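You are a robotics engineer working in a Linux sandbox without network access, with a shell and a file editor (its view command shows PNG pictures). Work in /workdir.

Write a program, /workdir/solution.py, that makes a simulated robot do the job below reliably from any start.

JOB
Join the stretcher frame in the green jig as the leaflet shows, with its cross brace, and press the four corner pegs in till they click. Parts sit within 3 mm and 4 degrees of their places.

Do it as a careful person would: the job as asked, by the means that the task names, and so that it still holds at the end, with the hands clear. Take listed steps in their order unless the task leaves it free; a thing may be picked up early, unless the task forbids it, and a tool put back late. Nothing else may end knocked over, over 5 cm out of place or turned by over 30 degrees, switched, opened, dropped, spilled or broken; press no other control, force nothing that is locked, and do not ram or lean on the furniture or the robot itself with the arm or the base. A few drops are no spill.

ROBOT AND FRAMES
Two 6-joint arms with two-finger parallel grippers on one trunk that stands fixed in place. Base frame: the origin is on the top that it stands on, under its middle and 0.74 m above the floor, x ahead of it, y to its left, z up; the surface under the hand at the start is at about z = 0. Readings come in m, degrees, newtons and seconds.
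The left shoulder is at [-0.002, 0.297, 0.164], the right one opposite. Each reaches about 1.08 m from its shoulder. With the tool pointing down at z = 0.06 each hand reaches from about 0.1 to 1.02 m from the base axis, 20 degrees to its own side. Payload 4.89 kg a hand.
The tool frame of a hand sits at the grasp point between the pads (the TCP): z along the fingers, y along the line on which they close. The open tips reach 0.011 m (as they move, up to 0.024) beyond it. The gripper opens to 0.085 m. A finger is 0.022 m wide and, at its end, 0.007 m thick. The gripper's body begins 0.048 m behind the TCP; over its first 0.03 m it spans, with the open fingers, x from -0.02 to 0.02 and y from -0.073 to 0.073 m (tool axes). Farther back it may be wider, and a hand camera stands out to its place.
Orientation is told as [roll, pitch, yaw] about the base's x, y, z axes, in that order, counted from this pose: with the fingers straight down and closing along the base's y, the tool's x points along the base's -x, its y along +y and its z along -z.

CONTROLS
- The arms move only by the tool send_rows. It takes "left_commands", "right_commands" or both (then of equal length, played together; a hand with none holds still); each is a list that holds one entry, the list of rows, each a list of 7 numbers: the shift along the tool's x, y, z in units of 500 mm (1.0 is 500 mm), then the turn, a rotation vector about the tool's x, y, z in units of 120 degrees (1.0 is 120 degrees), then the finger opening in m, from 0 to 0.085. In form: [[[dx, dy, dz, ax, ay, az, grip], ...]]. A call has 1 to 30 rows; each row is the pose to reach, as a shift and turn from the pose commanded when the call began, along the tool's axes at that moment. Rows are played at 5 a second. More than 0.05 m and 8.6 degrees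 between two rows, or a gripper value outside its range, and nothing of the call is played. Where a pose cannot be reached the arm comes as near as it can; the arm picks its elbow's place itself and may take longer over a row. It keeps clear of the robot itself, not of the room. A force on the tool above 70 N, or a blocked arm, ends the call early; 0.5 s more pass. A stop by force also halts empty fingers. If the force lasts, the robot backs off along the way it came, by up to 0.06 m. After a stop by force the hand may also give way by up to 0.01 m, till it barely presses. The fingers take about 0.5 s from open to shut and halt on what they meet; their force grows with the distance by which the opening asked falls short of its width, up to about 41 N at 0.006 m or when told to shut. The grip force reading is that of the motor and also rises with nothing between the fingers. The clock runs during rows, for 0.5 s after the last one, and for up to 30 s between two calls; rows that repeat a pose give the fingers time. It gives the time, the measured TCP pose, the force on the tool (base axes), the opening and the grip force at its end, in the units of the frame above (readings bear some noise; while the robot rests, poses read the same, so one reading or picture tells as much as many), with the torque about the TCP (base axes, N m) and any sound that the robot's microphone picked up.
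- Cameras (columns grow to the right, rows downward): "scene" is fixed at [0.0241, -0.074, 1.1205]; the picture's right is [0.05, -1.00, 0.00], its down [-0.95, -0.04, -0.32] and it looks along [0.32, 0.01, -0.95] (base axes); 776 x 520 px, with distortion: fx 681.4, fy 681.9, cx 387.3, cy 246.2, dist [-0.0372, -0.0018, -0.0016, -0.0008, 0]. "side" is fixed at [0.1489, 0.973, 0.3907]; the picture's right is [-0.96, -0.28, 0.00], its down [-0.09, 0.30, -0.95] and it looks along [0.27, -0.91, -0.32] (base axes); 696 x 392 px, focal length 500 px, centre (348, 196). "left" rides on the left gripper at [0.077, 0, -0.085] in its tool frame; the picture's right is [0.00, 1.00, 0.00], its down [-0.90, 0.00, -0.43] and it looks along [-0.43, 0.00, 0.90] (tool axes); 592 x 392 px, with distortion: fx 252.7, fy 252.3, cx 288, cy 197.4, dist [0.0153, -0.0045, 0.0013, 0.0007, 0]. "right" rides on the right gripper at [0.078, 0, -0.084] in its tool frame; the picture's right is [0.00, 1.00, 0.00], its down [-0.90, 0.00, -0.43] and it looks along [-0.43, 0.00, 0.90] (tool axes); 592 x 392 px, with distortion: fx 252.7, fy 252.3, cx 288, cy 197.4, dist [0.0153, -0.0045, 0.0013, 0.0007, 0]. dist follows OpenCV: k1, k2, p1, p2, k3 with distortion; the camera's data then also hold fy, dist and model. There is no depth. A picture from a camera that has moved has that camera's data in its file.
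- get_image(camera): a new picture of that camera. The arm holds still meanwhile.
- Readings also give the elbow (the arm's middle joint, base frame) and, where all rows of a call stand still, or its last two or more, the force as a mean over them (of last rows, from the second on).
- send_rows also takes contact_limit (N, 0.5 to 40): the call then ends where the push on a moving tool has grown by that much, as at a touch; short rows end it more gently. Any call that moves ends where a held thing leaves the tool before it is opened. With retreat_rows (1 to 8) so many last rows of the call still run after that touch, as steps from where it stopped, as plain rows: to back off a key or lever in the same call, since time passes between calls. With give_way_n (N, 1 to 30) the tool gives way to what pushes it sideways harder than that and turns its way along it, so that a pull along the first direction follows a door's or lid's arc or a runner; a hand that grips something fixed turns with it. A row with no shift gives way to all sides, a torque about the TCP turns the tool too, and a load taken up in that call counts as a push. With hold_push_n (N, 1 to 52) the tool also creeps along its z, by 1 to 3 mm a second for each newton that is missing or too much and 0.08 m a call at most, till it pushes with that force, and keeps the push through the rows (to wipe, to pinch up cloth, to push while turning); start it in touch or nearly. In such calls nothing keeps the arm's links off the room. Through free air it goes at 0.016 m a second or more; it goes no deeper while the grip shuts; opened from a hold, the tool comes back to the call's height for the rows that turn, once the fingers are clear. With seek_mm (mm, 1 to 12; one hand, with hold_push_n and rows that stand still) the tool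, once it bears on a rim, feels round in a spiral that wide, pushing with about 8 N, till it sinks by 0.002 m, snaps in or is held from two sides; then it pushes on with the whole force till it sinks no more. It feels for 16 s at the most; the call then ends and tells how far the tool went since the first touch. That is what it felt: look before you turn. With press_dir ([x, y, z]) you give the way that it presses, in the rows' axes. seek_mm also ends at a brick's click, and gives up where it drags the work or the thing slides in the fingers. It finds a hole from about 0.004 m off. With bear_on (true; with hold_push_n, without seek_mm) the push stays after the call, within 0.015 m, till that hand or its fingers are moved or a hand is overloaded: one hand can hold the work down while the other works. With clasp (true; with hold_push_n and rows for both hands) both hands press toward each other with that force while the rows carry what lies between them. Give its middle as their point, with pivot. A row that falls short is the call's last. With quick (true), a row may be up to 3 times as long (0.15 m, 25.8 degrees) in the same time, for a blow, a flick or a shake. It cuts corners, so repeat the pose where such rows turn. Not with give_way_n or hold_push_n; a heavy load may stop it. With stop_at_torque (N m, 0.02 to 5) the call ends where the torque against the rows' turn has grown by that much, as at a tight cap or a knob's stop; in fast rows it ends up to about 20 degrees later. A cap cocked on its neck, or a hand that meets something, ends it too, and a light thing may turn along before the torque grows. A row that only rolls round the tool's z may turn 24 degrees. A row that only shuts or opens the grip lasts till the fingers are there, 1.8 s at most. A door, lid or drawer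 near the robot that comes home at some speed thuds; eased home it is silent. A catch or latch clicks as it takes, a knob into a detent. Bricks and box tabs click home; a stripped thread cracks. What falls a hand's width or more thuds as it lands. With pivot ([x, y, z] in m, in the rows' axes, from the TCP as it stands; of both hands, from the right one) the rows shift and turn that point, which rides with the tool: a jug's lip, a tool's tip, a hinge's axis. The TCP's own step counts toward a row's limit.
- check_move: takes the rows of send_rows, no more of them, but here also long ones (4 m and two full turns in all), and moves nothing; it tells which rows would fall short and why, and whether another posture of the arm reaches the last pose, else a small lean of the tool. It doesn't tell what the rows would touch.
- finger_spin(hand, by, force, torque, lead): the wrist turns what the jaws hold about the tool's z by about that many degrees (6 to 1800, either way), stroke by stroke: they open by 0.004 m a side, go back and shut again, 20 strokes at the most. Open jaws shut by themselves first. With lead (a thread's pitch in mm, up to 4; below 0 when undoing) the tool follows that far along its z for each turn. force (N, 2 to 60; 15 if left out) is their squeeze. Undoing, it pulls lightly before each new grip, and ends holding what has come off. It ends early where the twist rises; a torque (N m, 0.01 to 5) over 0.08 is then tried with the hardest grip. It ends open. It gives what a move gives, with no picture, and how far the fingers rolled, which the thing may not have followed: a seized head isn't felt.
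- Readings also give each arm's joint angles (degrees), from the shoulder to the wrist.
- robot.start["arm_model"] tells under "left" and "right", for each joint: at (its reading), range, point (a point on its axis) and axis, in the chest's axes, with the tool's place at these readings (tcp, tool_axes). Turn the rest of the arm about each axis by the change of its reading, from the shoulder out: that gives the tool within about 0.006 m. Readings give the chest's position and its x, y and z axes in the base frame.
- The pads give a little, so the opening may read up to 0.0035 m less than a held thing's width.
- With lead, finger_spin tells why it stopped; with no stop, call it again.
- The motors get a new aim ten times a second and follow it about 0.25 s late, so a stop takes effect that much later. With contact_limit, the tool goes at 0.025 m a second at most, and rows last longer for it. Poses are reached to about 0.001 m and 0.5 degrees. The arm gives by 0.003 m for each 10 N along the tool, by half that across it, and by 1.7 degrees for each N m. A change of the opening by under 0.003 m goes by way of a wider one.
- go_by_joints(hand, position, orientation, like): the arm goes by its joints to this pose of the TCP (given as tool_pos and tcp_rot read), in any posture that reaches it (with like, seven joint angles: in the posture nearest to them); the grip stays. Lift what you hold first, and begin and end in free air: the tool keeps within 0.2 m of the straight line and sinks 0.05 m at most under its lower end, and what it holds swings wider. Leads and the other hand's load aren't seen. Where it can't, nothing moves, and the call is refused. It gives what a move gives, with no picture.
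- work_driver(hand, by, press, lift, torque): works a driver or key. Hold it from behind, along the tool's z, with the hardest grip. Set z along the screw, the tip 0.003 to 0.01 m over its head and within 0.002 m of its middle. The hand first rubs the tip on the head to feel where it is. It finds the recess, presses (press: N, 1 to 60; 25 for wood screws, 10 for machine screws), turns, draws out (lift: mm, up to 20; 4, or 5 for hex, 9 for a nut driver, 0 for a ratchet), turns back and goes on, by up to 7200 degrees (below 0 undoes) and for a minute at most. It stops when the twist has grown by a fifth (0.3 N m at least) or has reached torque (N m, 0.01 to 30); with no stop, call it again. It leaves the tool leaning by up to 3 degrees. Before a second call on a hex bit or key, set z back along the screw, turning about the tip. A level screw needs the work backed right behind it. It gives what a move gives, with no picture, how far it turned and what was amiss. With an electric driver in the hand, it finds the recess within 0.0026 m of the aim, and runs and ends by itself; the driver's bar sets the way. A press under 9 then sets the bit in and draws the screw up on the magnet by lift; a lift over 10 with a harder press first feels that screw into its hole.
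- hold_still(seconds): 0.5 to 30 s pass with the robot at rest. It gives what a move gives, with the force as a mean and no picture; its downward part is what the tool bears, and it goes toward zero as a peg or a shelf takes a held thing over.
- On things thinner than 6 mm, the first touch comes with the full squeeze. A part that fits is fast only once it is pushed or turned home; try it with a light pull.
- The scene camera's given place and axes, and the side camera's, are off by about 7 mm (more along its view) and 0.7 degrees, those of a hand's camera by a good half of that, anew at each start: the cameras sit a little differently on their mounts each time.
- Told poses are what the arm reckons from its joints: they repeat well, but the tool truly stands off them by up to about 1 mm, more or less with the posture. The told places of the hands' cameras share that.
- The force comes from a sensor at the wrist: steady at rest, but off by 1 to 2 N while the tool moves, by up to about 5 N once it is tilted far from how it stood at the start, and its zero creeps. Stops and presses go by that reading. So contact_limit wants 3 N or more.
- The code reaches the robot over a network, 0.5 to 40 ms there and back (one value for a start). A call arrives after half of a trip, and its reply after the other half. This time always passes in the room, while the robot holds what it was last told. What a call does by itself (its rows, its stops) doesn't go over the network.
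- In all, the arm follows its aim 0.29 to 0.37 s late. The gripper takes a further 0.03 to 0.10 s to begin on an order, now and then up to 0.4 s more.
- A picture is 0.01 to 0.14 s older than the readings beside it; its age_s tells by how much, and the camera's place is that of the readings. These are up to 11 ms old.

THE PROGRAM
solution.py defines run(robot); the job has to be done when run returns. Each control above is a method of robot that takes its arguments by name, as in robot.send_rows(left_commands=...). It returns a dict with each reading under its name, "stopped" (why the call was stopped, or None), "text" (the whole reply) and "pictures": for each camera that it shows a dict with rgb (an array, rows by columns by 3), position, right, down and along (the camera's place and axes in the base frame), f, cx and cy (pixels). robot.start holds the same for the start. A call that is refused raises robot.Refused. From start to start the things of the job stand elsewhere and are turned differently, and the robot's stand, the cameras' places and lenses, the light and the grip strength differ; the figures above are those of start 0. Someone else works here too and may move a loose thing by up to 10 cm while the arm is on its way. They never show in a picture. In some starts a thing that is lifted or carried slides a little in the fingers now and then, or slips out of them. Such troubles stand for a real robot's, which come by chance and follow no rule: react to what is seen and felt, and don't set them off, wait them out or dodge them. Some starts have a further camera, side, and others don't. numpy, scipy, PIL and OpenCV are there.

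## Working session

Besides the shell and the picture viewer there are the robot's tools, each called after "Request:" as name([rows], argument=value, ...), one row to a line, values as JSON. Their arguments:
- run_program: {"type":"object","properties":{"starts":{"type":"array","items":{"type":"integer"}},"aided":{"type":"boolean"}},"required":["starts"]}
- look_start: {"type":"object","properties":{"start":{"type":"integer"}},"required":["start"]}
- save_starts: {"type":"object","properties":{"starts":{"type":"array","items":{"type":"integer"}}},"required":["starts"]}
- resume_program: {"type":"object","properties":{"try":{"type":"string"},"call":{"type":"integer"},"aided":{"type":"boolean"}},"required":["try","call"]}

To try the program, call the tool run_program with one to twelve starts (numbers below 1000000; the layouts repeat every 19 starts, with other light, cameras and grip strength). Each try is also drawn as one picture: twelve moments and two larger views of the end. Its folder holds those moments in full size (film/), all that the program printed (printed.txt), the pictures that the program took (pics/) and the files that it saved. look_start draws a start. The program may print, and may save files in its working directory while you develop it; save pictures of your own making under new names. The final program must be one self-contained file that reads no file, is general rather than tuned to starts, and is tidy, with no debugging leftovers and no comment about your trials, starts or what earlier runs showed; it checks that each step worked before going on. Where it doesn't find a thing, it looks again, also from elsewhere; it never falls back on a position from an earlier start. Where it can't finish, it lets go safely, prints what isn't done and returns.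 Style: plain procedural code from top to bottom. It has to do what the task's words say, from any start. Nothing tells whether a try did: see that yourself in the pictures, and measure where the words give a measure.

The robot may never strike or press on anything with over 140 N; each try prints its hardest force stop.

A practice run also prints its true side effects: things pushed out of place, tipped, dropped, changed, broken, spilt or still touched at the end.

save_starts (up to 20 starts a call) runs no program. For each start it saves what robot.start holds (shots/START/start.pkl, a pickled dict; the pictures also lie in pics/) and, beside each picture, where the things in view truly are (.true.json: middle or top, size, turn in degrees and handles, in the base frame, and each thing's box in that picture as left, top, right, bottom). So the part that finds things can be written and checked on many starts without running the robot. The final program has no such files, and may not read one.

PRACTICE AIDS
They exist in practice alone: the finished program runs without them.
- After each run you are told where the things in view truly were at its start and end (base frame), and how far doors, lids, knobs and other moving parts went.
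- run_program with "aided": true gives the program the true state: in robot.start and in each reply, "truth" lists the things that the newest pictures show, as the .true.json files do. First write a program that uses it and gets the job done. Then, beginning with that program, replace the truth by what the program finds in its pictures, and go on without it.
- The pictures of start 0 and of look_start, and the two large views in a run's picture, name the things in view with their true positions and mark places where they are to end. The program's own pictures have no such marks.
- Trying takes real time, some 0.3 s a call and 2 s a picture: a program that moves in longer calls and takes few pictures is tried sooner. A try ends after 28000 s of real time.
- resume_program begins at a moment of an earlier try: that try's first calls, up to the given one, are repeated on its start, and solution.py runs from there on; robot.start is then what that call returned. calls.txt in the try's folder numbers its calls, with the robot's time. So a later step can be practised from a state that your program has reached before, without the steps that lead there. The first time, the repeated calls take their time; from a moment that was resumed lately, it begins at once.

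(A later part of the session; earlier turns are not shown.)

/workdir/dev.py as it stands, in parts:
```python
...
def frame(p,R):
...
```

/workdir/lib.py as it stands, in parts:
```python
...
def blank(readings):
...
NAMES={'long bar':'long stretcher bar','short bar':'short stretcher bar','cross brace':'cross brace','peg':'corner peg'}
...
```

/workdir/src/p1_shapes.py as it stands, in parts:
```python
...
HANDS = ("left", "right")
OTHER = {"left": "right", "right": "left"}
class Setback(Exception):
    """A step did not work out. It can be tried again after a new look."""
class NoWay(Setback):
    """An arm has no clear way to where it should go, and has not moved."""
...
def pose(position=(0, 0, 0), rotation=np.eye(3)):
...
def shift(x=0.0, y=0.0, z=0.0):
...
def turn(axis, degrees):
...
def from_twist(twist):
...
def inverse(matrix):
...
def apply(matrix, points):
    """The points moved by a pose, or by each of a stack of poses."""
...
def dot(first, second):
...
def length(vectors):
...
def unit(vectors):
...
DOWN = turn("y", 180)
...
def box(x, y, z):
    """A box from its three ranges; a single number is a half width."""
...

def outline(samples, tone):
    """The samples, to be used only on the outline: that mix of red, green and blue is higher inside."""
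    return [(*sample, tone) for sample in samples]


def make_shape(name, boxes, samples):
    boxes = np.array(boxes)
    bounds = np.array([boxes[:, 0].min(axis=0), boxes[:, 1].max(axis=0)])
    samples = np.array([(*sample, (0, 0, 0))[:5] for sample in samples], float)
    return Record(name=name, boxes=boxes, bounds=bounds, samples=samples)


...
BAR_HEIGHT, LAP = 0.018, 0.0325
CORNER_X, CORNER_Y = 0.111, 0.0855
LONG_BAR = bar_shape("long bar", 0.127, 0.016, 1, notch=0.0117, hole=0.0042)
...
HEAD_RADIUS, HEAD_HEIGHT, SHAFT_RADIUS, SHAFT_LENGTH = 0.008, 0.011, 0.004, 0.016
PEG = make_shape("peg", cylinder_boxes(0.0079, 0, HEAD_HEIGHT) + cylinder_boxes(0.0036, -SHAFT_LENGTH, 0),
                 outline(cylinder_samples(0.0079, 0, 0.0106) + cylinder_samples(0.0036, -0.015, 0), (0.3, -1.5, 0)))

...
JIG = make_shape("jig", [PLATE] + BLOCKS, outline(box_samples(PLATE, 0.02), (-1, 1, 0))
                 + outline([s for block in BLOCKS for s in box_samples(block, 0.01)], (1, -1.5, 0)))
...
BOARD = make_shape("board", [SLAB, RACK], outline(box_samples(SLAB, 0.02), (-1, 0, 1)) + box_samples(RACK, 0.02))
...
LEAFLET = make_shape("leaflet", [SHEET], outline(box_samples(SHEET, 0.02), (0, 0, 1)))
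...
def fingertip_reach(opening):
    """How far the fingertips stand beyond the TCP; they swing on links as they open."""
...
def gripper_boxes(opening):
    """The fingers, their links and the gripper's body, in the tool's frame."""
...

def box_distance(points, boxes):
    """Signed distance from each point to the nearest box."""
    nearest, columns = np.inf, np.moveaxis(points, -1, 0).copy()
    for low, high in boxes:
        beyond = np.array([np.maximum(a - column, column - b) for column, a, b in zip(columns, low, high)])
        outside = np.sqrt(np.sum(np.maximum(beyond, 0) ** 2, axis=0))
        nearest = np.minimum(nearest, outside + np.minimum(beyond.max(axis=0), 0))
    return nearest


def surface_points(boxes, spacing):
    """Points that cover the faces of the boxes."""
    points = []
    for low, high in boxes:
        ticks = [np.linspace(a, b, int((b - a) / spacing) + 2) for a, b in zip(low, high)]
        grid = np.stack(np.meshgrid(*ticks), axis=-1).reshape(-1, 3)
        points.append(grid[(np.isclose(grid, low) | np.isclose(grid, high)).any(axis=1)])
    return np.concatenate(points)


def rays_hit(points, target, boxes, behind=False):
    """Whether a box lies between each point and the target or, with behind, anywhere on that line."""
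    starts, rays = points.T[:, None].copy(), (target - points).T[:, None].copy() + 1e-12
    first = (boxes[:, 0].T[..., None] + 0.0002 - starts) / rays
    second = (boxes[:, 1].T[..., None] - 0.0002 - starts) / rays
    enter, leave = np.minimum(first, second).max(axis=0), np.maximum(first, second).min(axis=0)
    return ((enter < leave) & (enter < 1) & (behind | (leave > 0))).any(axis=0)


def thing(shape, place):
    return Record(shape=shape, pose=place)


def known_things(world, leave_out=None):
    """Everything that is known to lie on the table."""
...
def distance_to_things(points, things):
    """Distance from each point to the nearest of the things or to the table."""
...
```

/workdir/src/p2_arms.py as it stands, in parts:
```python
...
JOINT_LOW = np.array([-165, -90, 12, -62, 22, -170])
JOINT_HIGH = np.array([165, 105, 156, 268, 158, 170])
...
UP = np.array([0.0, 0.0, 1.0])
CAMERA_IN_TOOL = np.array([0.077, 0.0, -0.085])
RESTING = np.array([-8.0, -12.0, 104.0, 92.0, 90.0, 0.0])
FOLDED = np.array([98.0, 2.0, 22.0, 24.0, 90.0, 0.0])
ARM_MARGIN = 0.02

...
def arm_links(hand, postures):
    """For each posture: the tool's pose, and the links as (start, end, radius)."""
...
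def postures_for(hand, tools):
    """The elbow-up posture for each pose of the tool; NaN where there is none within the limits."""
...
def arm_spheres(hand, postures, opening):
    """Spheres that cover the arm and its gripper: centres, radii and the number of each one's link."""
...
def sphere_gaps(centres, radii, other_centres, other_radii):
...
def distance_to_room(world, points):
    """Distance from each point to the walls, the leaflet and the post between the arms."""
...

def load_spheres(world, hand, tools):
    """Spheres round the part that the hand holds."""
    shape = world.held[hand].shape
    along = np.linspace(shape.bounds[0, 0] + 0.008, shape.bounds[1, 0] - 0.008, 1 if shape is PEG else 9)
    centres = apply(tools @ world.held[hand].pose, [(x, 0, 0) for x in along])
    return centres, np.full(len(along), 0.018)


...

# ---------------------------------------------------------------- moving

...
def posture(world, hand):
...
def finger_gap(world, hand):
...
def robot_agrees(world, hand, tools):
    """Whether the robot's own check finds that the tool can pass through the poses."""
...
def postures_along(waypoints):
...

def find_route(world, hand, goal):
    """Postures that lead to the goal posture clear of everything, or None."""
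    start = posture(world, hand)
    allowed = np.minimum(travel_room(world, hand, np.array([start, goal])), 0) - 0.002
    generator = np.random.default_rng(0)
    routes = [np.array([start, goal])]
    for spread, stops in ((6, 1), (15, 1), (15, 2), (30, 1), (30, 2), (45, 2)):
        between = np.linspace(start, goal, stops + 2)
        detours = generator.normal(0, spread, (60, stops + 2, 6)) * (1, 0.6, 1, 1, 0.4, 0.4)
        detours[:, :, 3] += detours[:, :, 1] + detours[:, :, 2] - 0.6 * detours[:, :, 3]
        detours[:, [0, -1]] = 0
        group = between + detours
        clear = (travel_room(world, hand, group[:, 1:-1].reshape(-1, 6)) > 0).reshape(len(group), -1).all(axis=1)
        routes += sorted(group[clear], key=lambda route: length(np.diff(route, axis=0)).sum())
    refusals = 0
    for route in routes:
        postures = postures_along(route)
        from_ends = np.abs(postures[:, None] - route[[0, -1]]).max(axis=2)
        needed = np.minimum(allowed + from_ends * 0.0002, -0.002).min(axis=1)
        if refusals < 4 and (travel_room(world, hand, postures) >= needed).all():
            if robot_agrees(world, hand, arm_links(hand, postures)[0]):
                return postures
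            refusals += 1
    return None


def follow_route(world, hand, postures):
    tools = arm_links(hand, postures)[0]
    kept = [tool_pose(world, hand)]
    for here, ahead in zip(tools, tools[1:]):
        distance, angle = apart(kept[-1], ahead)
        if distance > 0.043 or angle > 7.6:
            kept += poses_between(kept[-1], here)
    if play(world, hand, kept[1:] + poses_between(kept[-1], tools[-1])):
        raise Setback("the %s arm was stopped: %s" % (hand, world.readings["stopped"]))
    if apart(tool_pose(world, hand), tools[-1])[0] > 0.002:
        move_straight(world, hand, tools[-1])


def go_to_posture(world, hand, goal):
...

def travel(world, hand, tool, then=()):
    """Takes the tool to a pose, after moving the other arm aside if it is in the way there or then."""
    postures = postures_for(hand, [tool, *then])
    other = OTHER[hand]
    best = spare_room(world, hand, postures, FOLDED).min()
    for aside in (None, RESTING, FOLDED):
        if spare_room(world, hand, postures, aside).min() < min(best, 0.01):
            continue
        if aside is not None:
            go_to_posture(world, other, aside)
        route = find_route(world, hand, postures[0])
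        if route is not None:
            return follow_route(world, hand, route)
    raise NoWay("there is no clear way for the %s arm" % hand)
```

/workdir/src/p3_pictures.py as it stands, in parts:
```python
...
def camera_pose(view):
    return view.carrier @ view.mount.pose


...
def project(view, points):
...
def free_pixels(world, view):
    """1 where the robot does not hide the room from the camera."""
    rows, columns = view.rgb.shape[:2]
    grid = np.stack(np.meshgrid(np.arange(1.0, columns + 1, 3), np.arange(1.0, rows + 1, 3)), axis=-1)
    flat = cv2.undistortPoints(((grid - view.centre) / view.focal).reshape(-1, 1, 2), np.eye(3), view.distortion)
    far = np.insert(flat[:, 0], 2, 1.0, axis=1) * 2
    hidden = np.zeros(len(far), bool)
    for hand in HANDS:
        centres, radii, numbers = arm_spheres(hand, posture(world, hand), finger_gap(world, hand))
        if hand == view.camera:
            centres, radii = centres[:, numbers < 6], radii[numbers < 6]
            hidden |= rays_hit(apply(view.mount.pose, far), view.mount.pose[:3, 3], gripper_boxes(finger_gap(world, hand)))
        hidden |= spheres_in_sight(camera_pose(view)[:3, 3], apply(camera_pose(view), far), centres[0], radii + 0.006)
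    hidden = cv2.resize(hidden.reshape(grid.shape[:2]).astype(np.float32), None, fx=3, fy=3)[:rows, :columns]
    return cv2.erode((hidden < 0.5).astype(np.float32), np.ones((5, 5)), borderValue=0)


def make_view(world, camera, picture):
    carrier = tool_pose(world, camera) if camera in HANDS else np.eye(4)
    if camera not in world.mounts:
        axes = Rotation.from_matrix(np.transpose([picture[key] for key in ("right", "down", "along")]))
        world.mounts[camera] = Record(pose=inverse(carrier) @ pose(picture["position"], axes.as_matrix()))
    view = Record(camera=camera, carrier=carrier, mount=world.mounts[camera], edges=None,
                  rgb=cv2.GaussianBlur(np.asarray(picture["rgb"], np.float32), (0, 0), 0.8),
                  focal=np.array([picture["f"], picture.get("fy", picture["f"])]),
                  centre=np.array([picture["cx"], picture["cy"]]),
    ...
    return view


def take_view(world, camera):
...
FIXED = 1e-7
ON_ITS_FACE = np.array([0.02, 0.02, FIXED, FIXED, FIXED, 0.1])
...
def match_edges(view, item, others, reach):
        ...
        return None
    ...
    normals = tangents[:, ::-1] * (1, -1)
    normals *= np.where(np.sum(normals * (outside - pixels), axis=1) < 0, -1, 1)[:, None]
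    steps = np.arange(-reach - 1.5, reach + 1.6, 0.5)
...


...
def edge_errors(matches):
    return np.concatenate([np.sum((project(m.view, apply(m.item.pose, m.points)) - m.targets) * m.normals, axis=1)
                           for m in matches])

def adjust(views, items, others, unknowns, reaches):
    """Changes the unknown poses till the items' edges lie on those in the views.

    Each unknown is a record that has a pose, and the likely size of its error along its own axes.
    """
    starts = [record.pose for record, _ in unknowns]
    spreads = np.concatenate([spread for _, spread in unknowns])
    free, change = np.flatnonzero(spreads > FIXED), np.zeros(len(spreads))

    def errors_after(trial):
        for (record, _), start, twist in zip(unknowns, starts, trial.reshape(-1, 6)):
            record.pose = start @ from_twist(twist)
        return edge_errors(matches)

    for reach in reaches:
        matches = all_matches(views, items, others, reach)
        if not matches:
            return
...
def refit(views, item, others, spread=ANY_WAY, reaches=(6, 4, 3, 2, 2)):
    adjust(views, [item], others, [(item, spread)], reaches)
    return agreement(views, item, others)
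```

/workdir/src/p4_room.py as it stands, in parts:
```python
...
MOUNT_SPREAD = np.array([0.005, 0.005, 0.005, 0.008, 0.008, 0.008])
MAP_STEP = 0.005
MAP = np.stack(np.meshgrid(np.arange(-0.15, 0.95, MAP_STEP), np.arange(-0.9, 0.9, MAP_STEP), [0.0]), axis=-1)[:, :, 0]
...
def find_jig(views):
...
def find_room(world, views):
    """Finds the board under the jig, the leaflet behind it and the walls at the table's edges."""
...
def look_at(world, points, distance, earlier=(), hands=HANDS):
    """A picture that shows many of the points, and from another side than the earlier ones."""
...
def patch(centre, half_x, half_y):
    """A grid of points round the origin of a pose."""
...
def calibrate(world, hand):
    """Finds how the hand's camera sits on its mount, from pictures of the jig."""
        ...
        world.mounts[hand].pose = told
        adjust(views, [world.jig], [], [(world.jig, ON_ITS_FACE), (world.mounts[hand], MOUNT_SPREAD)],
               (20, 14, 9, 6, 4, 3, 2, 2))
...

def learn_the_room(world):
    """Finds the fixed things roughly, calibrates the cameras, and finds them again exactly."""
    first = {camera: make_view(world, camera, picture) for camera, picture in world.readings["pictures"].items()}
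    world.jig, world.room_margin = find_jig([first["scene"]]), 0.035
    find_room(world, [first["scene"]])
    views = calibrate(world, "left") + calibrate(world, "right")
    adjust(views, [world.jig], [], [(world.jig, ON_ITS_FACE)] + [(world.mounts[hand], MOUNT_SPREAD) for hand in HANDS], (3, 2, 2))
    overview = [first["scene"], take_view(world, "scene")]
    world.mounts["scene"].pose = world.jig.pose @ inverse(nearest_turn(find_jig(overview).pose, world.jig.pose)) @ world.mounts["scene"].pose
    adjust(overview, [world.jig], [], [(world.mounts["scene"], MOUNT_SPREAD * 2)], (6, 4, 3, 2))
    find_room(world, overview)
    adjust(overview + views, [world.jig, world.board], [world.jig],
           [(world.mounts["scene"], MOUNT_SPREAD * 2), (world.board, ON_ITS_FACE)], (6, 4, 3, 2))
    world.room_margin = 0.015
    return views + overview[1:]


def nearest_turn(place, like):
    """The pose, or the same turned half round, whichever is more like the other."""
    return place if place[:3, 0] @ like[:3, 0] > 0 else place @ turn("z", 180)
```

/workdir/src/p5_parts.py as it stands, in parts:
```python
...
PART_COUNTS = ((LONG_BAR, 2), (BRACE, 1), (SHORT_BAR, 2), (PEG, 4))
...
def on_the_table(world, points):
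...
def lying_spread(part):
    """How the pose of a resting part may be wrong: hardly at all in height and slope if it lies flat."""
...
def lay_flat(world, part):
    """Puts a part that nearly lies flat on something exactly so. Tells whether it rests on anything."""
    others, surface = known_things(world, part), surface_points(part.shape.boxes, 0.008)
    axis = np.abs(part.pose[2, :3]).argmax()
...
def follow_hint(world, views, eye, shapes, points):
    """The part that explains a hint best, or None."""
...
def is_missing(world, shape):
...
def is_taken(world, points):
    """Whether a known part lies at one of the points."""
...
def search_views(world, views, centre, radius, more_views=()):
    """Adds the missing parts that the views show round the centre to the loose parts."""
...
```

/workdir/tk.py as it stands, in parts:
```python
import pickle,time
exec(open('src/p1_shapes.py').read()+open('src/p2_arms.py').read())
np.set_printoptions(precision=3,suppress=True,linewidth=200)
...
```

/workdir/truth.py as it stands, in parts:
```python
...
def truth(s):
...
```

```bash
cd /workdir; python3 - <<'E'
s=open('src/p1_shapes.py').read()
s=s.replace("(0.3, -1.5, 0)","(1, -1.8, 0)")
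s=s.replace("    return Record(name=name, boxes=boxes, bounds=bounds, samples=samples)","    return Record(name=name, boxes=boxes, bounds=bounds, samples=samples, surface=surface_points(boxes, 0.008))")
a=s.index('def surface_points'); b=s.index('def rays_hit'); sp=s[a:b]; s=s[:a]+s[b:]
s=s.replace('def outline(',sp+'def outline(')
s=s.replace('''def box_distance''','''WRIST_AND_CAMERA = np.array([box(0.038, 0.038, (-0.16, -0.095)), box((0.03, 0.102), 0.022, (-0.122, -0.078))])


def box_distance''')
s=s.replace("    return Record(shape=shape, pose=place)","    return Record(shape=shape, pose=place, tries=0)")
open('src/p1_shapes.py','w').write(s)

s=open('src/p2_arms.py').read()
a=s.index('def load_spheres'); b=s.index('# ---------------------------------------------------------------- moving')
s=s[:a]+'''def load_spheres(load, tools):
    """Spheres round a part whose pose is given in the tool's frame."""
    along = np.linspace(-1, 1, 9) * (load.shape.bounds[1, 0] - 0.008) if load.shape is not PEG else [0]
    return apply(tools @ load.pose, [(x, 0, 0) for x in along]), np.full(len(along), 0.018)


def spare_room(world, hand, postures, other_posture=None, load=None, meeting=False):
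    """For each posture, by how much the arm stays clear of the room and the robot beyond the margins.

    The things on the table are left to finger_room, and so is the other gripper when the hands meet.
    """
    postures, other, load = np.atleast_2d(postures), OTHER[hand], load or world.held[hand]
    valid = ~np.isnan(postures).any(axis=1)
    postures = np.where(valid[:, None], postures, RESTING)
    other_posture = posture(world, other) if other_posture is None else other_posture
    centres, radii, numbers = arm_spheres(hand, postures, 0.06)
    others, other_radii, other_numbers = arm_spheres(other, other_posture, 0.06)

    def links(first, last):
        chosen = (numbers >= first) & (numbers <= last)
        return centres[:, chosen], radii[chosen]

    other_arm = (others[:, other_numbers < 8], other_radii[other_numbers < 8]) if meeting else (others, other_radii)
    gaps = [(distance_to_room(world, links(2, 8)[0]) - links(2, 8)[1]).min(axis=1) - world.room_margin,
            (links(2, 7)[0][..., 2] - links(2, 7)[1]).min(axis=1) - 0.03,
            sphere_gaps(*links(6, 8), *links(0, 2)) - 0.02,
            sphere_gaps(*links(8, 8), *links(4, 4)) - 0.02,
            sphere_gaps(*links(0, 7), others, other_radii) - 0.035,
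            sphere_gaps(*links(8, 8), *other_arm) - 0.02,
            np.minimum(postures - JOINT_LOW, JOINT_HIGH - postures).min(axis=1) * 0.004]
    if load:
        spheres = load_spheres(load, arm_links(hand, postures)[0])
        gaps += [(distance_to_room(world, spheres[0]) - spheres[1]).min(axis=1),
                 sphere_gaps(*spheres, *links(0, 4)) - 0.005, sphere_gaps(*spheres, *other_arm) - 0.005]
    if world.held[other] and not meeting:
        gaps.append(sphere_gaps(centres, radii, *load_spheres(world.held[other], arm_links(other, other_posture)[0])) - 0.01)
    return np.where(valid, np.min(gaps, axis=0), -1.0)


def travel_room(world, hand, postures, other_posture=None):
    """Like spare_room, with the whole arm and its load kept above the things on the table."""
    centres, radii, numbers = arm_spheres(hand, postures, finger_gap(world, hand))
    low = (centres[:, numbers >= 2, 2] - radii[numbers >= 2]).min(axis=1)
    if world.held[hand]:
        low = np.minimum(low, load_spheres(world.held[hand], arm_links(hand, postures)[0])[0][..., 2].min(axis=1) - 0.016)
    return np.minimum(spare_room(world, hand, postures, other_posture), low - TRAVEL_HEIGHT)


'''+s[b:]
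s=s.replace("ARM_MARGIN = 0.02","TRAVEL_HEIGHT = 0.068").replace("CAMERA_IN_TOOL = np.array([0.077, 0.0, -0.085])\n","")
a=s.index('def find_route'); b=s.index('def follow_route')
s=s[:a]+'''def possible_routes(world, hand, start, goal):
    """The straight way between two postures, then ever wider detours."""
    yield np.array([start, goal])
    generator = np.random.default_rng(0)
    for spread, stops in ((6, 1), (15, 1), (15, 2), (30, 1), (30, 2), (45, 2), (45, 3)):
        detours = generator.normal(0, spread, (80, stops + 2, 6)) * (1, 0.6, 1, 1, 0.4, 0.4)
        detours[:, :, 3] += detours[:, :, 1] + detours[:, :, 2] - 0.6 * detours[:, :, 3]
        detours[:, [0, -1]] = 0
        group = np.linspace(start, goal, stops + 2) + detours
        clear = (travel_room(world, hand, group[:, 1:-1].reshape(-1, 6)) > 0).reshape(len(group), -1).all(axis=1)
        yield from sorted(group[clear], key=lambda route: length(np.diff(route, axis=0)).sum())[:25]


def find_route(world, hand, goal):
    """Postures that lead to the goal posture clear of everything, or None."""
    start, refusals = posture(world, hand), 0
    allowed = np.minimum(travel_room(world, hand, np.array([start, goal])), 0) - 0.002
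    for route in possible_routes(world, hand, start, goal):
        postures = postures_along(route)
        from_ends = np.abs(postures[:, None] - route[[0, -1]]).max(axis=2)
        needed = np.minimum(allowed + from_ends * 0.0002, -0.002).min(axis=1)
        if refusals < 4 and (travel_room(world, hand, postures) >= needed).all():
            if robot_agrees(world, hand, arm_links(hand, postures)[0]):
                return postures
            refusals += 1
    return None


'''+s[b:]
a=s.index('def travel(')
s=s[:a]+'''def travel(world, hand, tool, then=()):
    """Takes the tool to a pose, after moving the other arm aside if it is in the way there or then."""
    postures = postures_for(hand, [tool, *then])
    choices = [(aside, spare_room(world, hand, postures, aside).min()) for aside in (None, RESTING, FOLDED)]
    enough = max(min(max(room for _, room in choices) - 0.001, 0.008), -0.01)
    for aside in [aside for aside, room in choices if room >= enough]:
        if aside is not None:
            go_to_posture(world, OTHER[hand], aside)
        route = find_route(world, hand, postures[0])
        if route is not None and (not len(then) or robot_agrees(world, hand, [tool, *then])):
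            return follow_route(world, hand, route)
    raise NoWay("there is no clear way for the %s arm" % hand)


'''
open('src/p2_arms.py','w').write(s)

s=open('src/p3_pictures.py').read()
s=s.replace("return view.carrier @ view.mount.pose","return view.pose @ view.mount.pose").replace("camera=camera, carrier=carrier,","camera=camera, pose=carrier,")
s=s.replace('''        if hand == view.camera:
            centres, radii = centres[:, numbers < 6], radii[numbers < 6]
''','''        if hand == view.camera or world.held[hand]:
            centres, radii = centres[:, numbers < 6], radii[numbers < 6]
        if hand == view.camera:
''')
a=s.index('def adjust'); b=s.index('    for reach in reaches:')
s=s[:a]+'''def adjust(views, items, others, unknowns, reaches):
    """Changes the unknown poses till the items' edges lie on those in the views.

    Each unknown is a list of records whose poses move as one, and the likely size of their
    error along the first one's axes.
    """
    starts = [(group[0].pose, [inverse(group[0].pose) @ record.pose for record in group]) for group, _ in unknowns]
    spreads = np.concatenate([spread for _, spread in unknowns])
    free, change = np.flatnonzero(spreads > FIXED), np.zeros(len(spreads))

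    def errors_after(trial):
        for (group, _), (start, offsets), twist in zip(unknowns, starts, trial.reshape(-1, 6)):
            for record, offset in zip(group, offsets):
                record.pose = start @ from_twist(twist) @ offset
        return edge_errors(matches)

'''+s[b:]
s=s.replace("adjust(views, [item], others, [(item, spread)], reaches)","adjust(views, [item], others, [([item], spread)], reaches)")
s=s.replace("np.sum(normals * (outside - pixels), axis=1)","dot(normals, outside - pixels)").replace("np.sum((project(m.view, apply(m.item.pose, m.points)) - m.targets) * m.normals, axis=1)","dot(project(m.view, apply(m.item.pose, m.points)) - m.targets, m.normals)")
open('src/p3_pictures.py','w').write(s)

s=open('src/p4_room.py').read()
s=s.replace("[(world.jig, ON_ITS_FACE), (world.mounts[hand], MOUNT_SPREAD)]","[([world.jig], ON_ITS_FACE), ([world.mounts[hand]], MOUNT_SPREAD)]")
a=s.index('def learn_the_room'); b=s.index('def nearest_turn')
s=s[:a]+'''def learn_the_room(world):
    """Finds the fixed things roughly, calibrates the cameras, and finds them again more exactly."""
    first = {camera: make_view(world, camera, picture) for camera, picture in world.readings["pictures"].items()}
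    world.jig, world.room_margin = find_jig([first["scene"]]), 0.035
    find_room(world, [first["scene"]])
    views = calibrate(world, "left") + calibrate(world, "right")
    overview, mount = [first["scene"], take_view(world, "scene")], world.mounts["scene"]
    mount.pose = world.jig.pose @ inverse(nearest_turn(find_jig(overview).pose, world.jig.pose)) @ mount.pose
    adjust(overview, [world.jig], [], [([mount], MOUNT_SPREAD * 2)], (6, 4, 3, 2))
    find_room(world, overview)
    world.room_margin = 0.015
    return views + overview[1:]


def refine_cameras(world, views):
    """Fits mounts, jig and board to all the views, allowing for the arms' small errors of pose."""
    unknowns = [([item], ON_ITS_FACE) for item in (world.jig, world.board)]
    unknowns += [([world.mounts[camera]], MOUNT_SPREAD) for camera in (*HANDS, "scene")]
    unknowns += [([view], POSE_SPREAD) for view in views if view.camera in HANDS]
    adjust(views, [world.jig, world.board], [world.jig] + world.loose, unknowns, (6, 3, 2))


'''+s[b:]
s=s.replace("MAP_STEP = 0.005","POSE_SPREAD = np.array([0.0004, 0.0004, 0.0004, 0.001, 0.001, 0.001])\nMAP_STEP = 0.005")
open('src/p4_room.py','w').write(s)
s=open('src/p5_parts.py').read()
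s=s.replace("surface_points(part.shape.boxes, 0.008)","part.shape.surface")
s+='''def part_points(part):
    low, high = part.shape.bounds[:, 0] * 1.15
    return apply(part.pose, [(x, y, 0) for x in np.linspace(low, high, 7) for y in (-0.02, 0.02)])


def forget_moved_parts(world, views):
    """Strikes out the loose parts that the views should show and do not."""
    for part in list(world.loose):
        trial = thing(part.shape, part.pose)
        share, count = refit(views, trial, known_things(world, part), lying_spread(part) * 0.3, (5, 3, 2))
        if share < 0.4 and count > (14 if part.shape is PEG else 35):
            world.loose = [other for other in world.loose if other is not part]
            world.last_seen[part.shape.name] = part.pose[:3, 3]


def search_round(world, centre, reach, distance):
    """Looks at a place from two sides and brings the loose parts there up to date."""
    views = []
    for _ in range(2):
        views.append(look_at(world, patch(shift(*centre[:2], 0.02), reach, reach), distance, views))
    forget_moved_parts(world, views)
    search_views(world, views, centre, reach + 0.2)


def survey(world, earlier, distance):
    """Looks over the table, zone by zone, and finds the loose parts."""
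    views = []
    for x, y, half_x, half_y in ((0.02, 0.38, 0.2, 0.2), (0.08, -0.38, 0.18, 0.2), (-0.16, -0.22, 0.1, 0.22)):
        for _ in range(2):
            views.append(look_at(world, patch(world.board.pose @ shift(x, y), half_x, half_y), distance, views))
    views.append(take_view(world, "scene"))
    if earlier:
        refine_cameras(world, earlier + views)
    forget_moved_parts(world, views[-1:])
    search_views(world, views, world.board.pose[:3, 3], 0.7, earlier)


def loose_of(world, shape):
    return sorted((part for part in world.loose if part.shape is shape),
                  key=lambda part: part.tries + length(part.pose[:3, 3] - world.jig.pose[:3, 3]))


def search_for(world, shape):
    """Looks for a lost part: where it was last seen, then all over the table, then piece by piece."""
    board = world.board.pose
    if shape.name in world.last_seen:
        for reach, distance in ((0.1, 0.24), (0.17, 0.3)):
            if not loose_of(world, shape):
                search_round(world, world.last_seen[shape.name], reach, distance)
    if not loose_of(world, shape):
        survey(world, [], 0.26)
    for y, x in product((-0.22, 0, -0.46, 0.22, 0.46), (-0.02, -0.22, 0.2)):
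        if not loose_of(world, shape) and on_the_table(world, apply(board, (x, y, 0))) and (x < 0.1 or abs(y) > 0.2):
            search_round(world, apply(board, (x, y, 0)), 0.12, 0.22)
    if not loose_of(world, shape):
        raise Setback("a %s cannot be found" % shape.name)


def find_part(world, shape):
    """A loose part of that shape, newly measured from close by."""
    for _ in range(4):
        if not loose_of(world, shape):
            search_for(world, shape)
        old, views = loose_of(world, shape)[0], []
        for _ in range(2):
            views.append(look_at(world, part_points(old), 0.17 if shape is PEG else 0.2, views))
        world.loose = [part for part in world.loose if part is not old]
        world.last_seen[shape.name] = old.pose[:3, 3]
        forget_moved_parts(world, views)
        ends = [(0, 0, 0.004)] if shape is PEG else [(x, 0, 0.003) for x in shape.bounds[:, 0]]
        part = follow_hint(world, views, camera_pose(views[-1])[:3, 3], (shape,), apply(old.pose, ends))
        found = part is not None and part.fit > 0.65 and not is_taken(world, part.pose[None, :3, 3])
        if found:
            part.tries = old.tries + 1
            world.loose.append(part)
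        if any(is_missing(world, kind) for kind, _ in PART_COUNTS):
            search_views(world, views, old.pose[:3, 3], 0.3)
        if found:
            return part
    raise Setback("the %s cannot be made out" % shape.name)


'''
open('src/p5_parts.py','w').write(s)
E
cat > src/p6_grasps.py <<'E'
# ---------------------------------------------------------------- choosing grasps
# A grasp is the tool's pose in the part's frame, the width between the pads, and a cost.

def pad_pose(width, pitch, lowest, corner=0.0):
    """The tool coming down z, pitched about its closing line, with its lowest corner at a height."""
    slant = np.sin(np.radians(pitch))
    rise = 0.011 * abs(slant) - corner * abs(slant)
    return (shift(z=lowest + rise) @ turn("y", pitch) @ shift(x=-corner * np.sign(slant))
            @ DOWN @ shift(z=-fingertip_reach(width)))


def bar_grasps(shape):
    half_length, half_width, half_height = shape.bounds[1]
    offsets = (-0.05, -0.035, 0.035, 0.05, -0.075, 0.075) if shape is LONG_BAR else (-0.012, -0.03, -0.052, 0.012, 0.03, 0.052)
    grasps = []
    for roll, offset, pitch, depth in product((0, 90, 180, 270), offsets, (0, -15, 15, -30, 30), (0.0145, 0.0105)):
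        top, width = (half_width, 2 * half_height) if roll % 180 else (half_height, 2 * half_width)
        tool = turn("x", roll) @ shift(x=offset) @ pad_pose(width, pitch, top - depth)
        x, _, z = apply(inverse(tool), (LAP * (shape is LONG_BAR) - half_length, 0, 0)) - (0.077, 0, -0.085)
        end_out_of_sight = x > 0.17 * z
        cost = abs(offset) * 10 + abs(pitch) / 25 + (depth < 0.012) + 3 * end_out_of_sight
        grasps.append(Record(pose=tool, width=width, cost=cost))
    return grasps


def peg_grasps():
    head, shaft = 2 * HEAD_RADIUS, 2 * SHAFT_RADIUS
    grasps = [Record(pose=pad_pose(head, pitch, 0.002, abs(pitch) / 6000), width=head, cost=abs(pitch) / 15)
              for pitch in (0, -10, 10, -20, 20, -30, 30)]
    grasps += [Record(pose=turn("y", 180) @ pad_pose(shaft, pitch, 0.004, abs(pitch) / 6000), width=shaft, cost=abs(pitch) / 15)
               for pitch in (0, -15, 15, -30, 30)]
    grasps += [Record(pose=turn("y", side) @ shift(x=np.sign(side) * 0.0145) @ pad_pose(shaft, pitch, -0.0055),
                      width=shaft, cost=abs(pitch) / 10)
               for side in (-90, 90) for pitch in (0, np.sign(side) * 12)]
    return grasps


GRASPS = {shape.name: peg_grasps() if shape is PEG else bar_grasps(shape) for shape, _ in PART_COUNTS}


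def same_poses(shape, place):
    """The poses in which the shape fills the same space."""
    return place @ np.array([turn("z", angle) for angle in range(0, 360, 15 if shape is PEG else 180)])


def gripper_points(opening):
    boxes = gripper_boxes(opening)
    fingers = boxes[:, 1, 2] > -0.001
    return np.concatenate([surface_points(boxes[fingers], 0.007), surface_points(boxes[~fingers], 0.018),
                           surface_points(WRIST_AND_CAMERA, 0.018)])


def finger_room(tools, opening, things):
    """For each pose of the tool, how far the gripper stays from the table and the things."""
    return distance_to_things(apply(tools, gripper_points(opening)), things).min(axis=-1)


def raised(tool, height):
    """The tool drawn up by a height, square to its closing line so that the fingers pass the part."""
    way = unit(UP - tool[..., 2:3, 1] * tool[..., :3, 1])
    lifted = np.array(tool)
    lifted[..., :3, 3] += way * (height / np.maximum(way[..., 2], 0.5))[..., None]
    return lifted


def over(tool):
    """The pose above a grasp from which the tool can travel."""
    return raised(tool, np.maximum(TRAVEL_HEIGHT + 0.04 - tool[..., 2, 3], 0.04))


def access_costs(world, hand, shape, grasp, tools, things):
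    """For each pose of the tool, the cost of coming down to it with that grasp, and the opening for it."""
    costs, openings = np.full(len(tools), np.inf), np.zeros(len(tools))
    chosen = np.flatnonzero((tools[:, 2, 2] < -0.55) & ~np.isnan(postures_for(hand, tools)).any(axis=1))
    if not len(chosen):
        return costs, openings
    ways = np.array([tools[chosen], raised(tools[chosen], np.full(len(chosen), 0.02)), over(tools[chosen])])
    postures, load = postures_for(hand, ways), thing(shape, inverse(grasp.pose))
    rooms = [spare_room(world, hand, postures, aside, load).reshape(3, -1).min(axis=0) for aside in (RESTING, FOLDED)]
    room = np.maximum(*rooms)
    base = (1.5 * (rooms[0] < 0.002) + 40 * np.maximum(0.025 - room, 0) + 3 * (1 + tools[chosen, 2, 2])
            + 0.002 * np.abs(postures[:len(chosen), 5]))
    fine = room > 0.002
    for play_each_side, penalty in ((0.007, 0), (0.003, 1.5)) if fine.any() else ():
        opening = grasp.width + 2 * play_each_side
        clear = finger_room(ways[:2, fine], opening, things).min(axis=0)
        cost = np.where(clear > 0.001, base[fine] + penalty + 400 * np.maximum(0.003 - clear, 0), np.inf)
        better = cost < costs[chosen[fine]]
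        costs[chosen[fine][better]], openings[chosen[fine][better]] = cost[better], opening
    return costs, openings


def best_access(world, hand, shape, grasp, places, things):
    """The cheapest way to hold a part with that grasp at one of the places, or None."""
    poses = np.concatenate([same_poses(shape, place) for place in places])
    costs, openings = access_costs(world, hand, shape, grasp, poses @ grasp.pose, things)
    best = costs.argmin()
    if np.isinf(costs[best]):
        return None
    return Record(hand=hand, grasp=grasp, pose=poses[best], opening=openings[best], cost=costs[best] + grasp.cost,
                  place=best * len(places) // len(poses))


def accesses(world, hand, shape, places, things):
    options = [best_access(world, hand, shape, grasp, places, things) for grasp in GRASPS[shape.name]]
    return sorted((option for option in options if option), key=lambda option: option.cost)


def gripper_thing(tool, opening):
    return thing(make_shape("gripper", np.concatenate([gripper_boxes(opening), WRIST_AND_CAMERA]), []), tool)


def plan_meeting(world, giver, shape, held, takings):
    """Where the giver should hold the part out, and how the other hand should take it; or None."""
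    taker, generator, best = OTHER[giver], np.random.default_rng(0), None
    blocker = [gripper_thing(shift(z=1) @ held.pose @ shift(z=-back), held.width + 0.012) for back in (0, 0.03)]
    pairs = []
    for taking in takings:
        grasps = same_poses(shape, np.eye(4))[::3 if shape is PEG else 1] @ taking.grasp.pose
        ways = shift(z=1) @ np.array([grasps @ shift(z=-back) for back in (0, 0.03, 0.06)])
        clear = finger_room(ways, taking.grasp.width + 0.014, blocker).min(axis=0)
        pairs += [(taking.cost + 60 * max(0.02 - room, 0), taking.grasp, grasp)
                  for room, grasp in zip(clear, grasps) if room > 0.004]
    count = 5000
    poses = np.tile(np.eye(4), (count, 1, 1))
    poses[:, :3, :3] = Rotation.from_quat(generator.normal(size=(count, 4))).as_matrix()
    poses[:, :3, 3] = generator.uniform((-0.17, -0.25, 0.12), (0.05, 0.25, 0.3), (count, 3)) + world.board.pose[:3, 3]
    for cost, grasp, taken in sorted(pairs, key=lambda pair: pair[0])[:10]:
        postures = [postures_for(hand, poses @ tool @ shift(z=-back))
                    for hand, tool in ((giver, held.pose), (taker, taken)) for back in (0, MEETING_GAP)]
        fine = np.flatnonzero(((np.array(postures) > JOINT_LOW) & (np.array(postures) < JOINT_HIGH)).all(axis=(0, 2)))[:200]
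        if not len(fine):
            continue
        gives, takes = [each[fine] for each in postures[:2]], [each[fine] for each in postures[2:]]
        room = np.min([spare_room(world, giver, each, takes[0], thing(shape, inverse(held.pose)), True) for each in gives]
                      + [spare_room(world, taker, each, gives[0], thing(shape, inverse(taken)), True) for each in takes], axis=0)
        lowest = np.min([arm_spheres(hand, each, 0.05)[0][:, 20:, 2].min(axis=1)
                         for hand, group in ((giver, gives), (taker, takes)) for each in group], axis=0)
        effort = np.abs(gives[0] - RESTING).sum(axis=1) + np.abs(takes[0] - RESTING).sum(axis=1)
        total = cost + 60 * np.maximum(0.03 - room, 0) + 0.003 * effort + 6 * poses[fine, 2, 3]
        total[(room < 0.003) | (lowest < TRAVEL_HEIGHT + 0.045)] = np.inf
        if total.min() < (best.cost if best else np.inf):
            best = Record(cost=total.min(), pose=poses[fine[total.argmin()]], taken=taken, width=grasp.width)
    return best


def plan_pick(world, part, places):
    """How to pick the part up so that it can go to one of the places, straight or by the other hand."""
    things = known_things(world, part)
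    picks = [pick for hand in HANDS for pick in accesses(world, hand, part.shape, [part.pose], things)]
    placings = {hand: accesses(world, hand, part.shape, places, things) for hand in HANDS}
    direct = [(pick.cost + placing.cost, pick) for pick in picks for placing in placings[pick.hand]
              if placing.grasp is pick.grasp]
    if direct:
        return min(direct, key=lambda option: option[0])[1]
    for pick in sorted(picks, key=lambda option: option.cost)[:12]:
        if plan_meeting(world, pick.hand, part.shape, pick.grasp, placings[OTHER[pick.hand]]):
            return pick
    raise Setback("the %s cannot be gripped where it lies" % part.shape.name)


E
sed -i 's/^GRASPS = /MEETING_GAP = 0.09\nGRASPS = /' src/p6_grasps.py
cat >> lib.py <<'E'
def true_world(s):
    st=TR.start(s); w=blank(st); w.last_seen={}; T=TR.truth(s); g=lambda n:[t for t in T if t['name']==n]
    for c,p in st['pictures'].items(): make_view(w,c,p)
    b=np.array((g('stretcher work board') or [dict(centre=[.359,.098,0])])[0]['centre']); l=(g('stretcher leaflet') or [dict(centre=[.634,.133])])[0]['centre']; j=g('stretcher jig')[0]
    w.board=thing(BOARD,shift(b[0],b[1],.014)); w.jig=thing(JIG,shift(*j['centre'][:2],.034)@turn('z',j['yaw']))
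    w.leaflet=thing(LEAFLET,shift(l[0]-.0965,l[1],.005)@turn('y',30)); w.right_wall=b[1]-.645; w.far_wall=b[0]+.375
    for t in T:
        for sh,_ in PART_COUNTS:
            if NAMES[sh.name]!=t['name']: continue
            P=shift(*t['centre'])@turn('z',t['yaw']); opts=[P@turn(a,k*t['tilt']) for a in ('x','y') for k in (1,-1)]
            if sh is PEG: opts=[o@shift(z=.0025) for o in opts]
            if t['tilt']==90: opts=opts[:2]
            def bad(o): return abs(distance_to_things(apply(o,sh.surface),[w.board,w.jig]).min())
            p=thing(sh,min(opts,key=bad)); lay_flat(w,p); p.true=t; w.loose.append(p)
    return w
E
cat > t_plan.py <<'E'
from lib import *
import sys
for s in map(int,sys.argv[1:]):
    w=true_world(s); J=w.jig.pose; print('start',s)
    pl={'long bar':[J@shift(0,y*CORNER_Y,.009) for y in (1,-1)],'cross brace':[J@shift(0,0,.009)@turn('z',90)],'short bar':[J@shift(x*CORNER_X,0,.009)@turn('z',90) for x in (1,-1)],
        'peg':[J@shift(x*CORNER_X,y*CORNER_Y,.018) for x in (1,-1) for y in (1,-1)]}
    for sh,n in PART_COUNTS:
        for p in loose_of(w,sh):
            t0=time.time(); places=pl[sh.name]
            try:
                k=plan_pick(w,p,places); things=known_things(w,p)
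                a=best_access(w,k.hand,sh,k.grasp,places,things)
                if a: msg='direct %.1f'%a.cost; i=a.place
                else:
                    tk=accesses(w,OTHER[k.hand],sh,places,things); m=plan_meeting(w,k.hand,sh,k.grasp,tk); i=tk[0].place
                    msg='MEET %.1f %s %s %s'%(m.cost,m.pose[:3,3].round(2),postures_for(k.hand,m.pose@k.grasp.pose)[0].round(),postures_for(OTHER[k.hand],m.pose@m.taken)[0].round())
                T=k.pose@k.grasp.pose
                print('  ',sh.name,p.true['centre'],p.true['tilt'],k.hand,'cost %.1f tilt %.0f open %.0f'%(k.cost,np.degrees(np.arccos(-T[2,2].clip(-1,1))),(k.opening-k.grasp.width)*500),msg,'%.1fs'%(time.time()-t0))
            except Setback as e: print('  FAIL',sh.name,p.true,e); i=0
            w.loose=[q for q in w.loose if q is not p]; w.joined.append(thing(sh,places.pop(i)))
E
python3 t_plan.py 0 12 13
```

```text
start 0
   long bar [0.359, 0.25, 0.023] 0 left cost 0.4 tilt 0 open 7 direct 0.5 2.6s
   long bar [0.292, 0.309, 0.023] 0 left cost 1.2 tilt 15 open 7 direct 1.2 2.0s
   cross brace [0.428, 0.478, 0.011] 90 left cost 0.2 tilt 0 open 7 MEET 4.2 [0.25 0.2  0.2 ] [ 15.   7. 108.  56.  85. -75.] [ 70.  12. 109. 142. 117. -19.] 3.7s
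   short bar [0.337, -0.227, 0.023] 0 right cost 0.1 tilt 0 open 7 direct 0.2 2.5s
   short bar [0.451, -0.409, 0.009] 0 right cost 0.1 tilt 0 open 7 direct 0.2 2.0s
   peg [0.171, -0.176, 0.014] 0 left cost 0.8 tilt 10 open 7 direct 0.9 2.8s
   peg [0.174, -0.255, 0.014] 0 left cost 1.5 tilt 0 open 7 direct 0.1 2.2s
   peg [0.536, -0.336, 0.014] 0 right cost 0.0 tilt 0 open 7 direct 0.1 1.8s
   peg [0.306, -0.393, 0.014] 0 left cost 0.0 tilt 0 open 7 direct 0.1 1.0s
start 12
   long bar [0.359, 0.15, 0.023] 0 left cost 0.4 tilt 0 open 7 direct 0.4 3.0s
   long bar [0.359, 0.218, 0.023] 0 left cost 0.4 tilt 0 open 7 direct 0.5 2.4s
   cross brace [0.323, 0.311, 0.023] 0 right cost 0.2 tilt 0 open 7 direct 0.2 2.4s
   short bar [0.285, -0.286, 0.023] 0 left cost 0.3 tilt 0 open 7 direct 0.2 2.9s
  FAIL short bar {'name': 'short stretcher bar', 'centre': [0.518, -0.472, 0.016], 'size': [0.203, 0.032, 0.018], 'yaw': 69.0, 'tilt': 41, 'foot_top_z': [-0.001, 0.034], 'box': [-11, 129, 128, 181]} the short bar cannot be gripped where it lies
   peg [0.144, -0.128, 0.014] 180 left cost 0.0 tilt 0 open 7 MEET 4.3 [0.28 0.11 0.3 ] [-10.  14. 126.  11.  37. 101.] [ 41.  -4. 138. 199.  64.  32.] 4.7s
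   peg [0.276, -0.355, 0.028] 0 left cost 0.0 tilt 0 open 7 direct 0.1 2.5s
   peg [0.406, -0.371, 0.028] 0 right cost 0.0 tilt 0 open 7 direct 0.1 1.9s
   peg [0.327, -0.475, 0.014] 0 right cost 0.8 tilt 0 open 7 direct 0.1 1.0s
start 13
   long bar [0.309, 0.3, 0.023] 0 right cost 0.5 tilt 0 open 7 direct 0.4 2.7s
   long bar [0.309, 0.368, 0.023] 0 right cost 0.5 tilt 0 open 7 direct 0.4 2.2s
   cross brace [0.297, 0.517, 0.018] 17 left cost 0.9 tilt 0 open 7 direct 0.6 1.8s
   short bar [0.309, -0.172, 0.023] 0 left cost 0.2 tilt 0 open 7 direct 0.2 2.7s
   short bar [0.478, -0.3, 0.02] 13 right cost 0.6 tilt 13 open 7 direct 0.2 2.1s
   peg [0.141, -0.145, 0.014] 0 left cost 0.0 tilt 0 open 7 direct 0.1 3.2s
   peg [0.093, -0.194, 0.008] 90 left cost 2.0 tilt 0 open 7 MEET 3.2 [0.35 0.22 0.16] [-14.  -8. 126.  85.  62.   9.] [ 67.  28. 107. 179. 122.   7.] 3.8s
   peg [0.122, -0.275, 0.014] 0 left cost 2.1 tilt 0 open 7 direct 0.1 1.5s
   peg [0.278, -0.356, 0.014] 0 left cost 0.0 tilt 0 open 7 direct 0.1 1.0s
```

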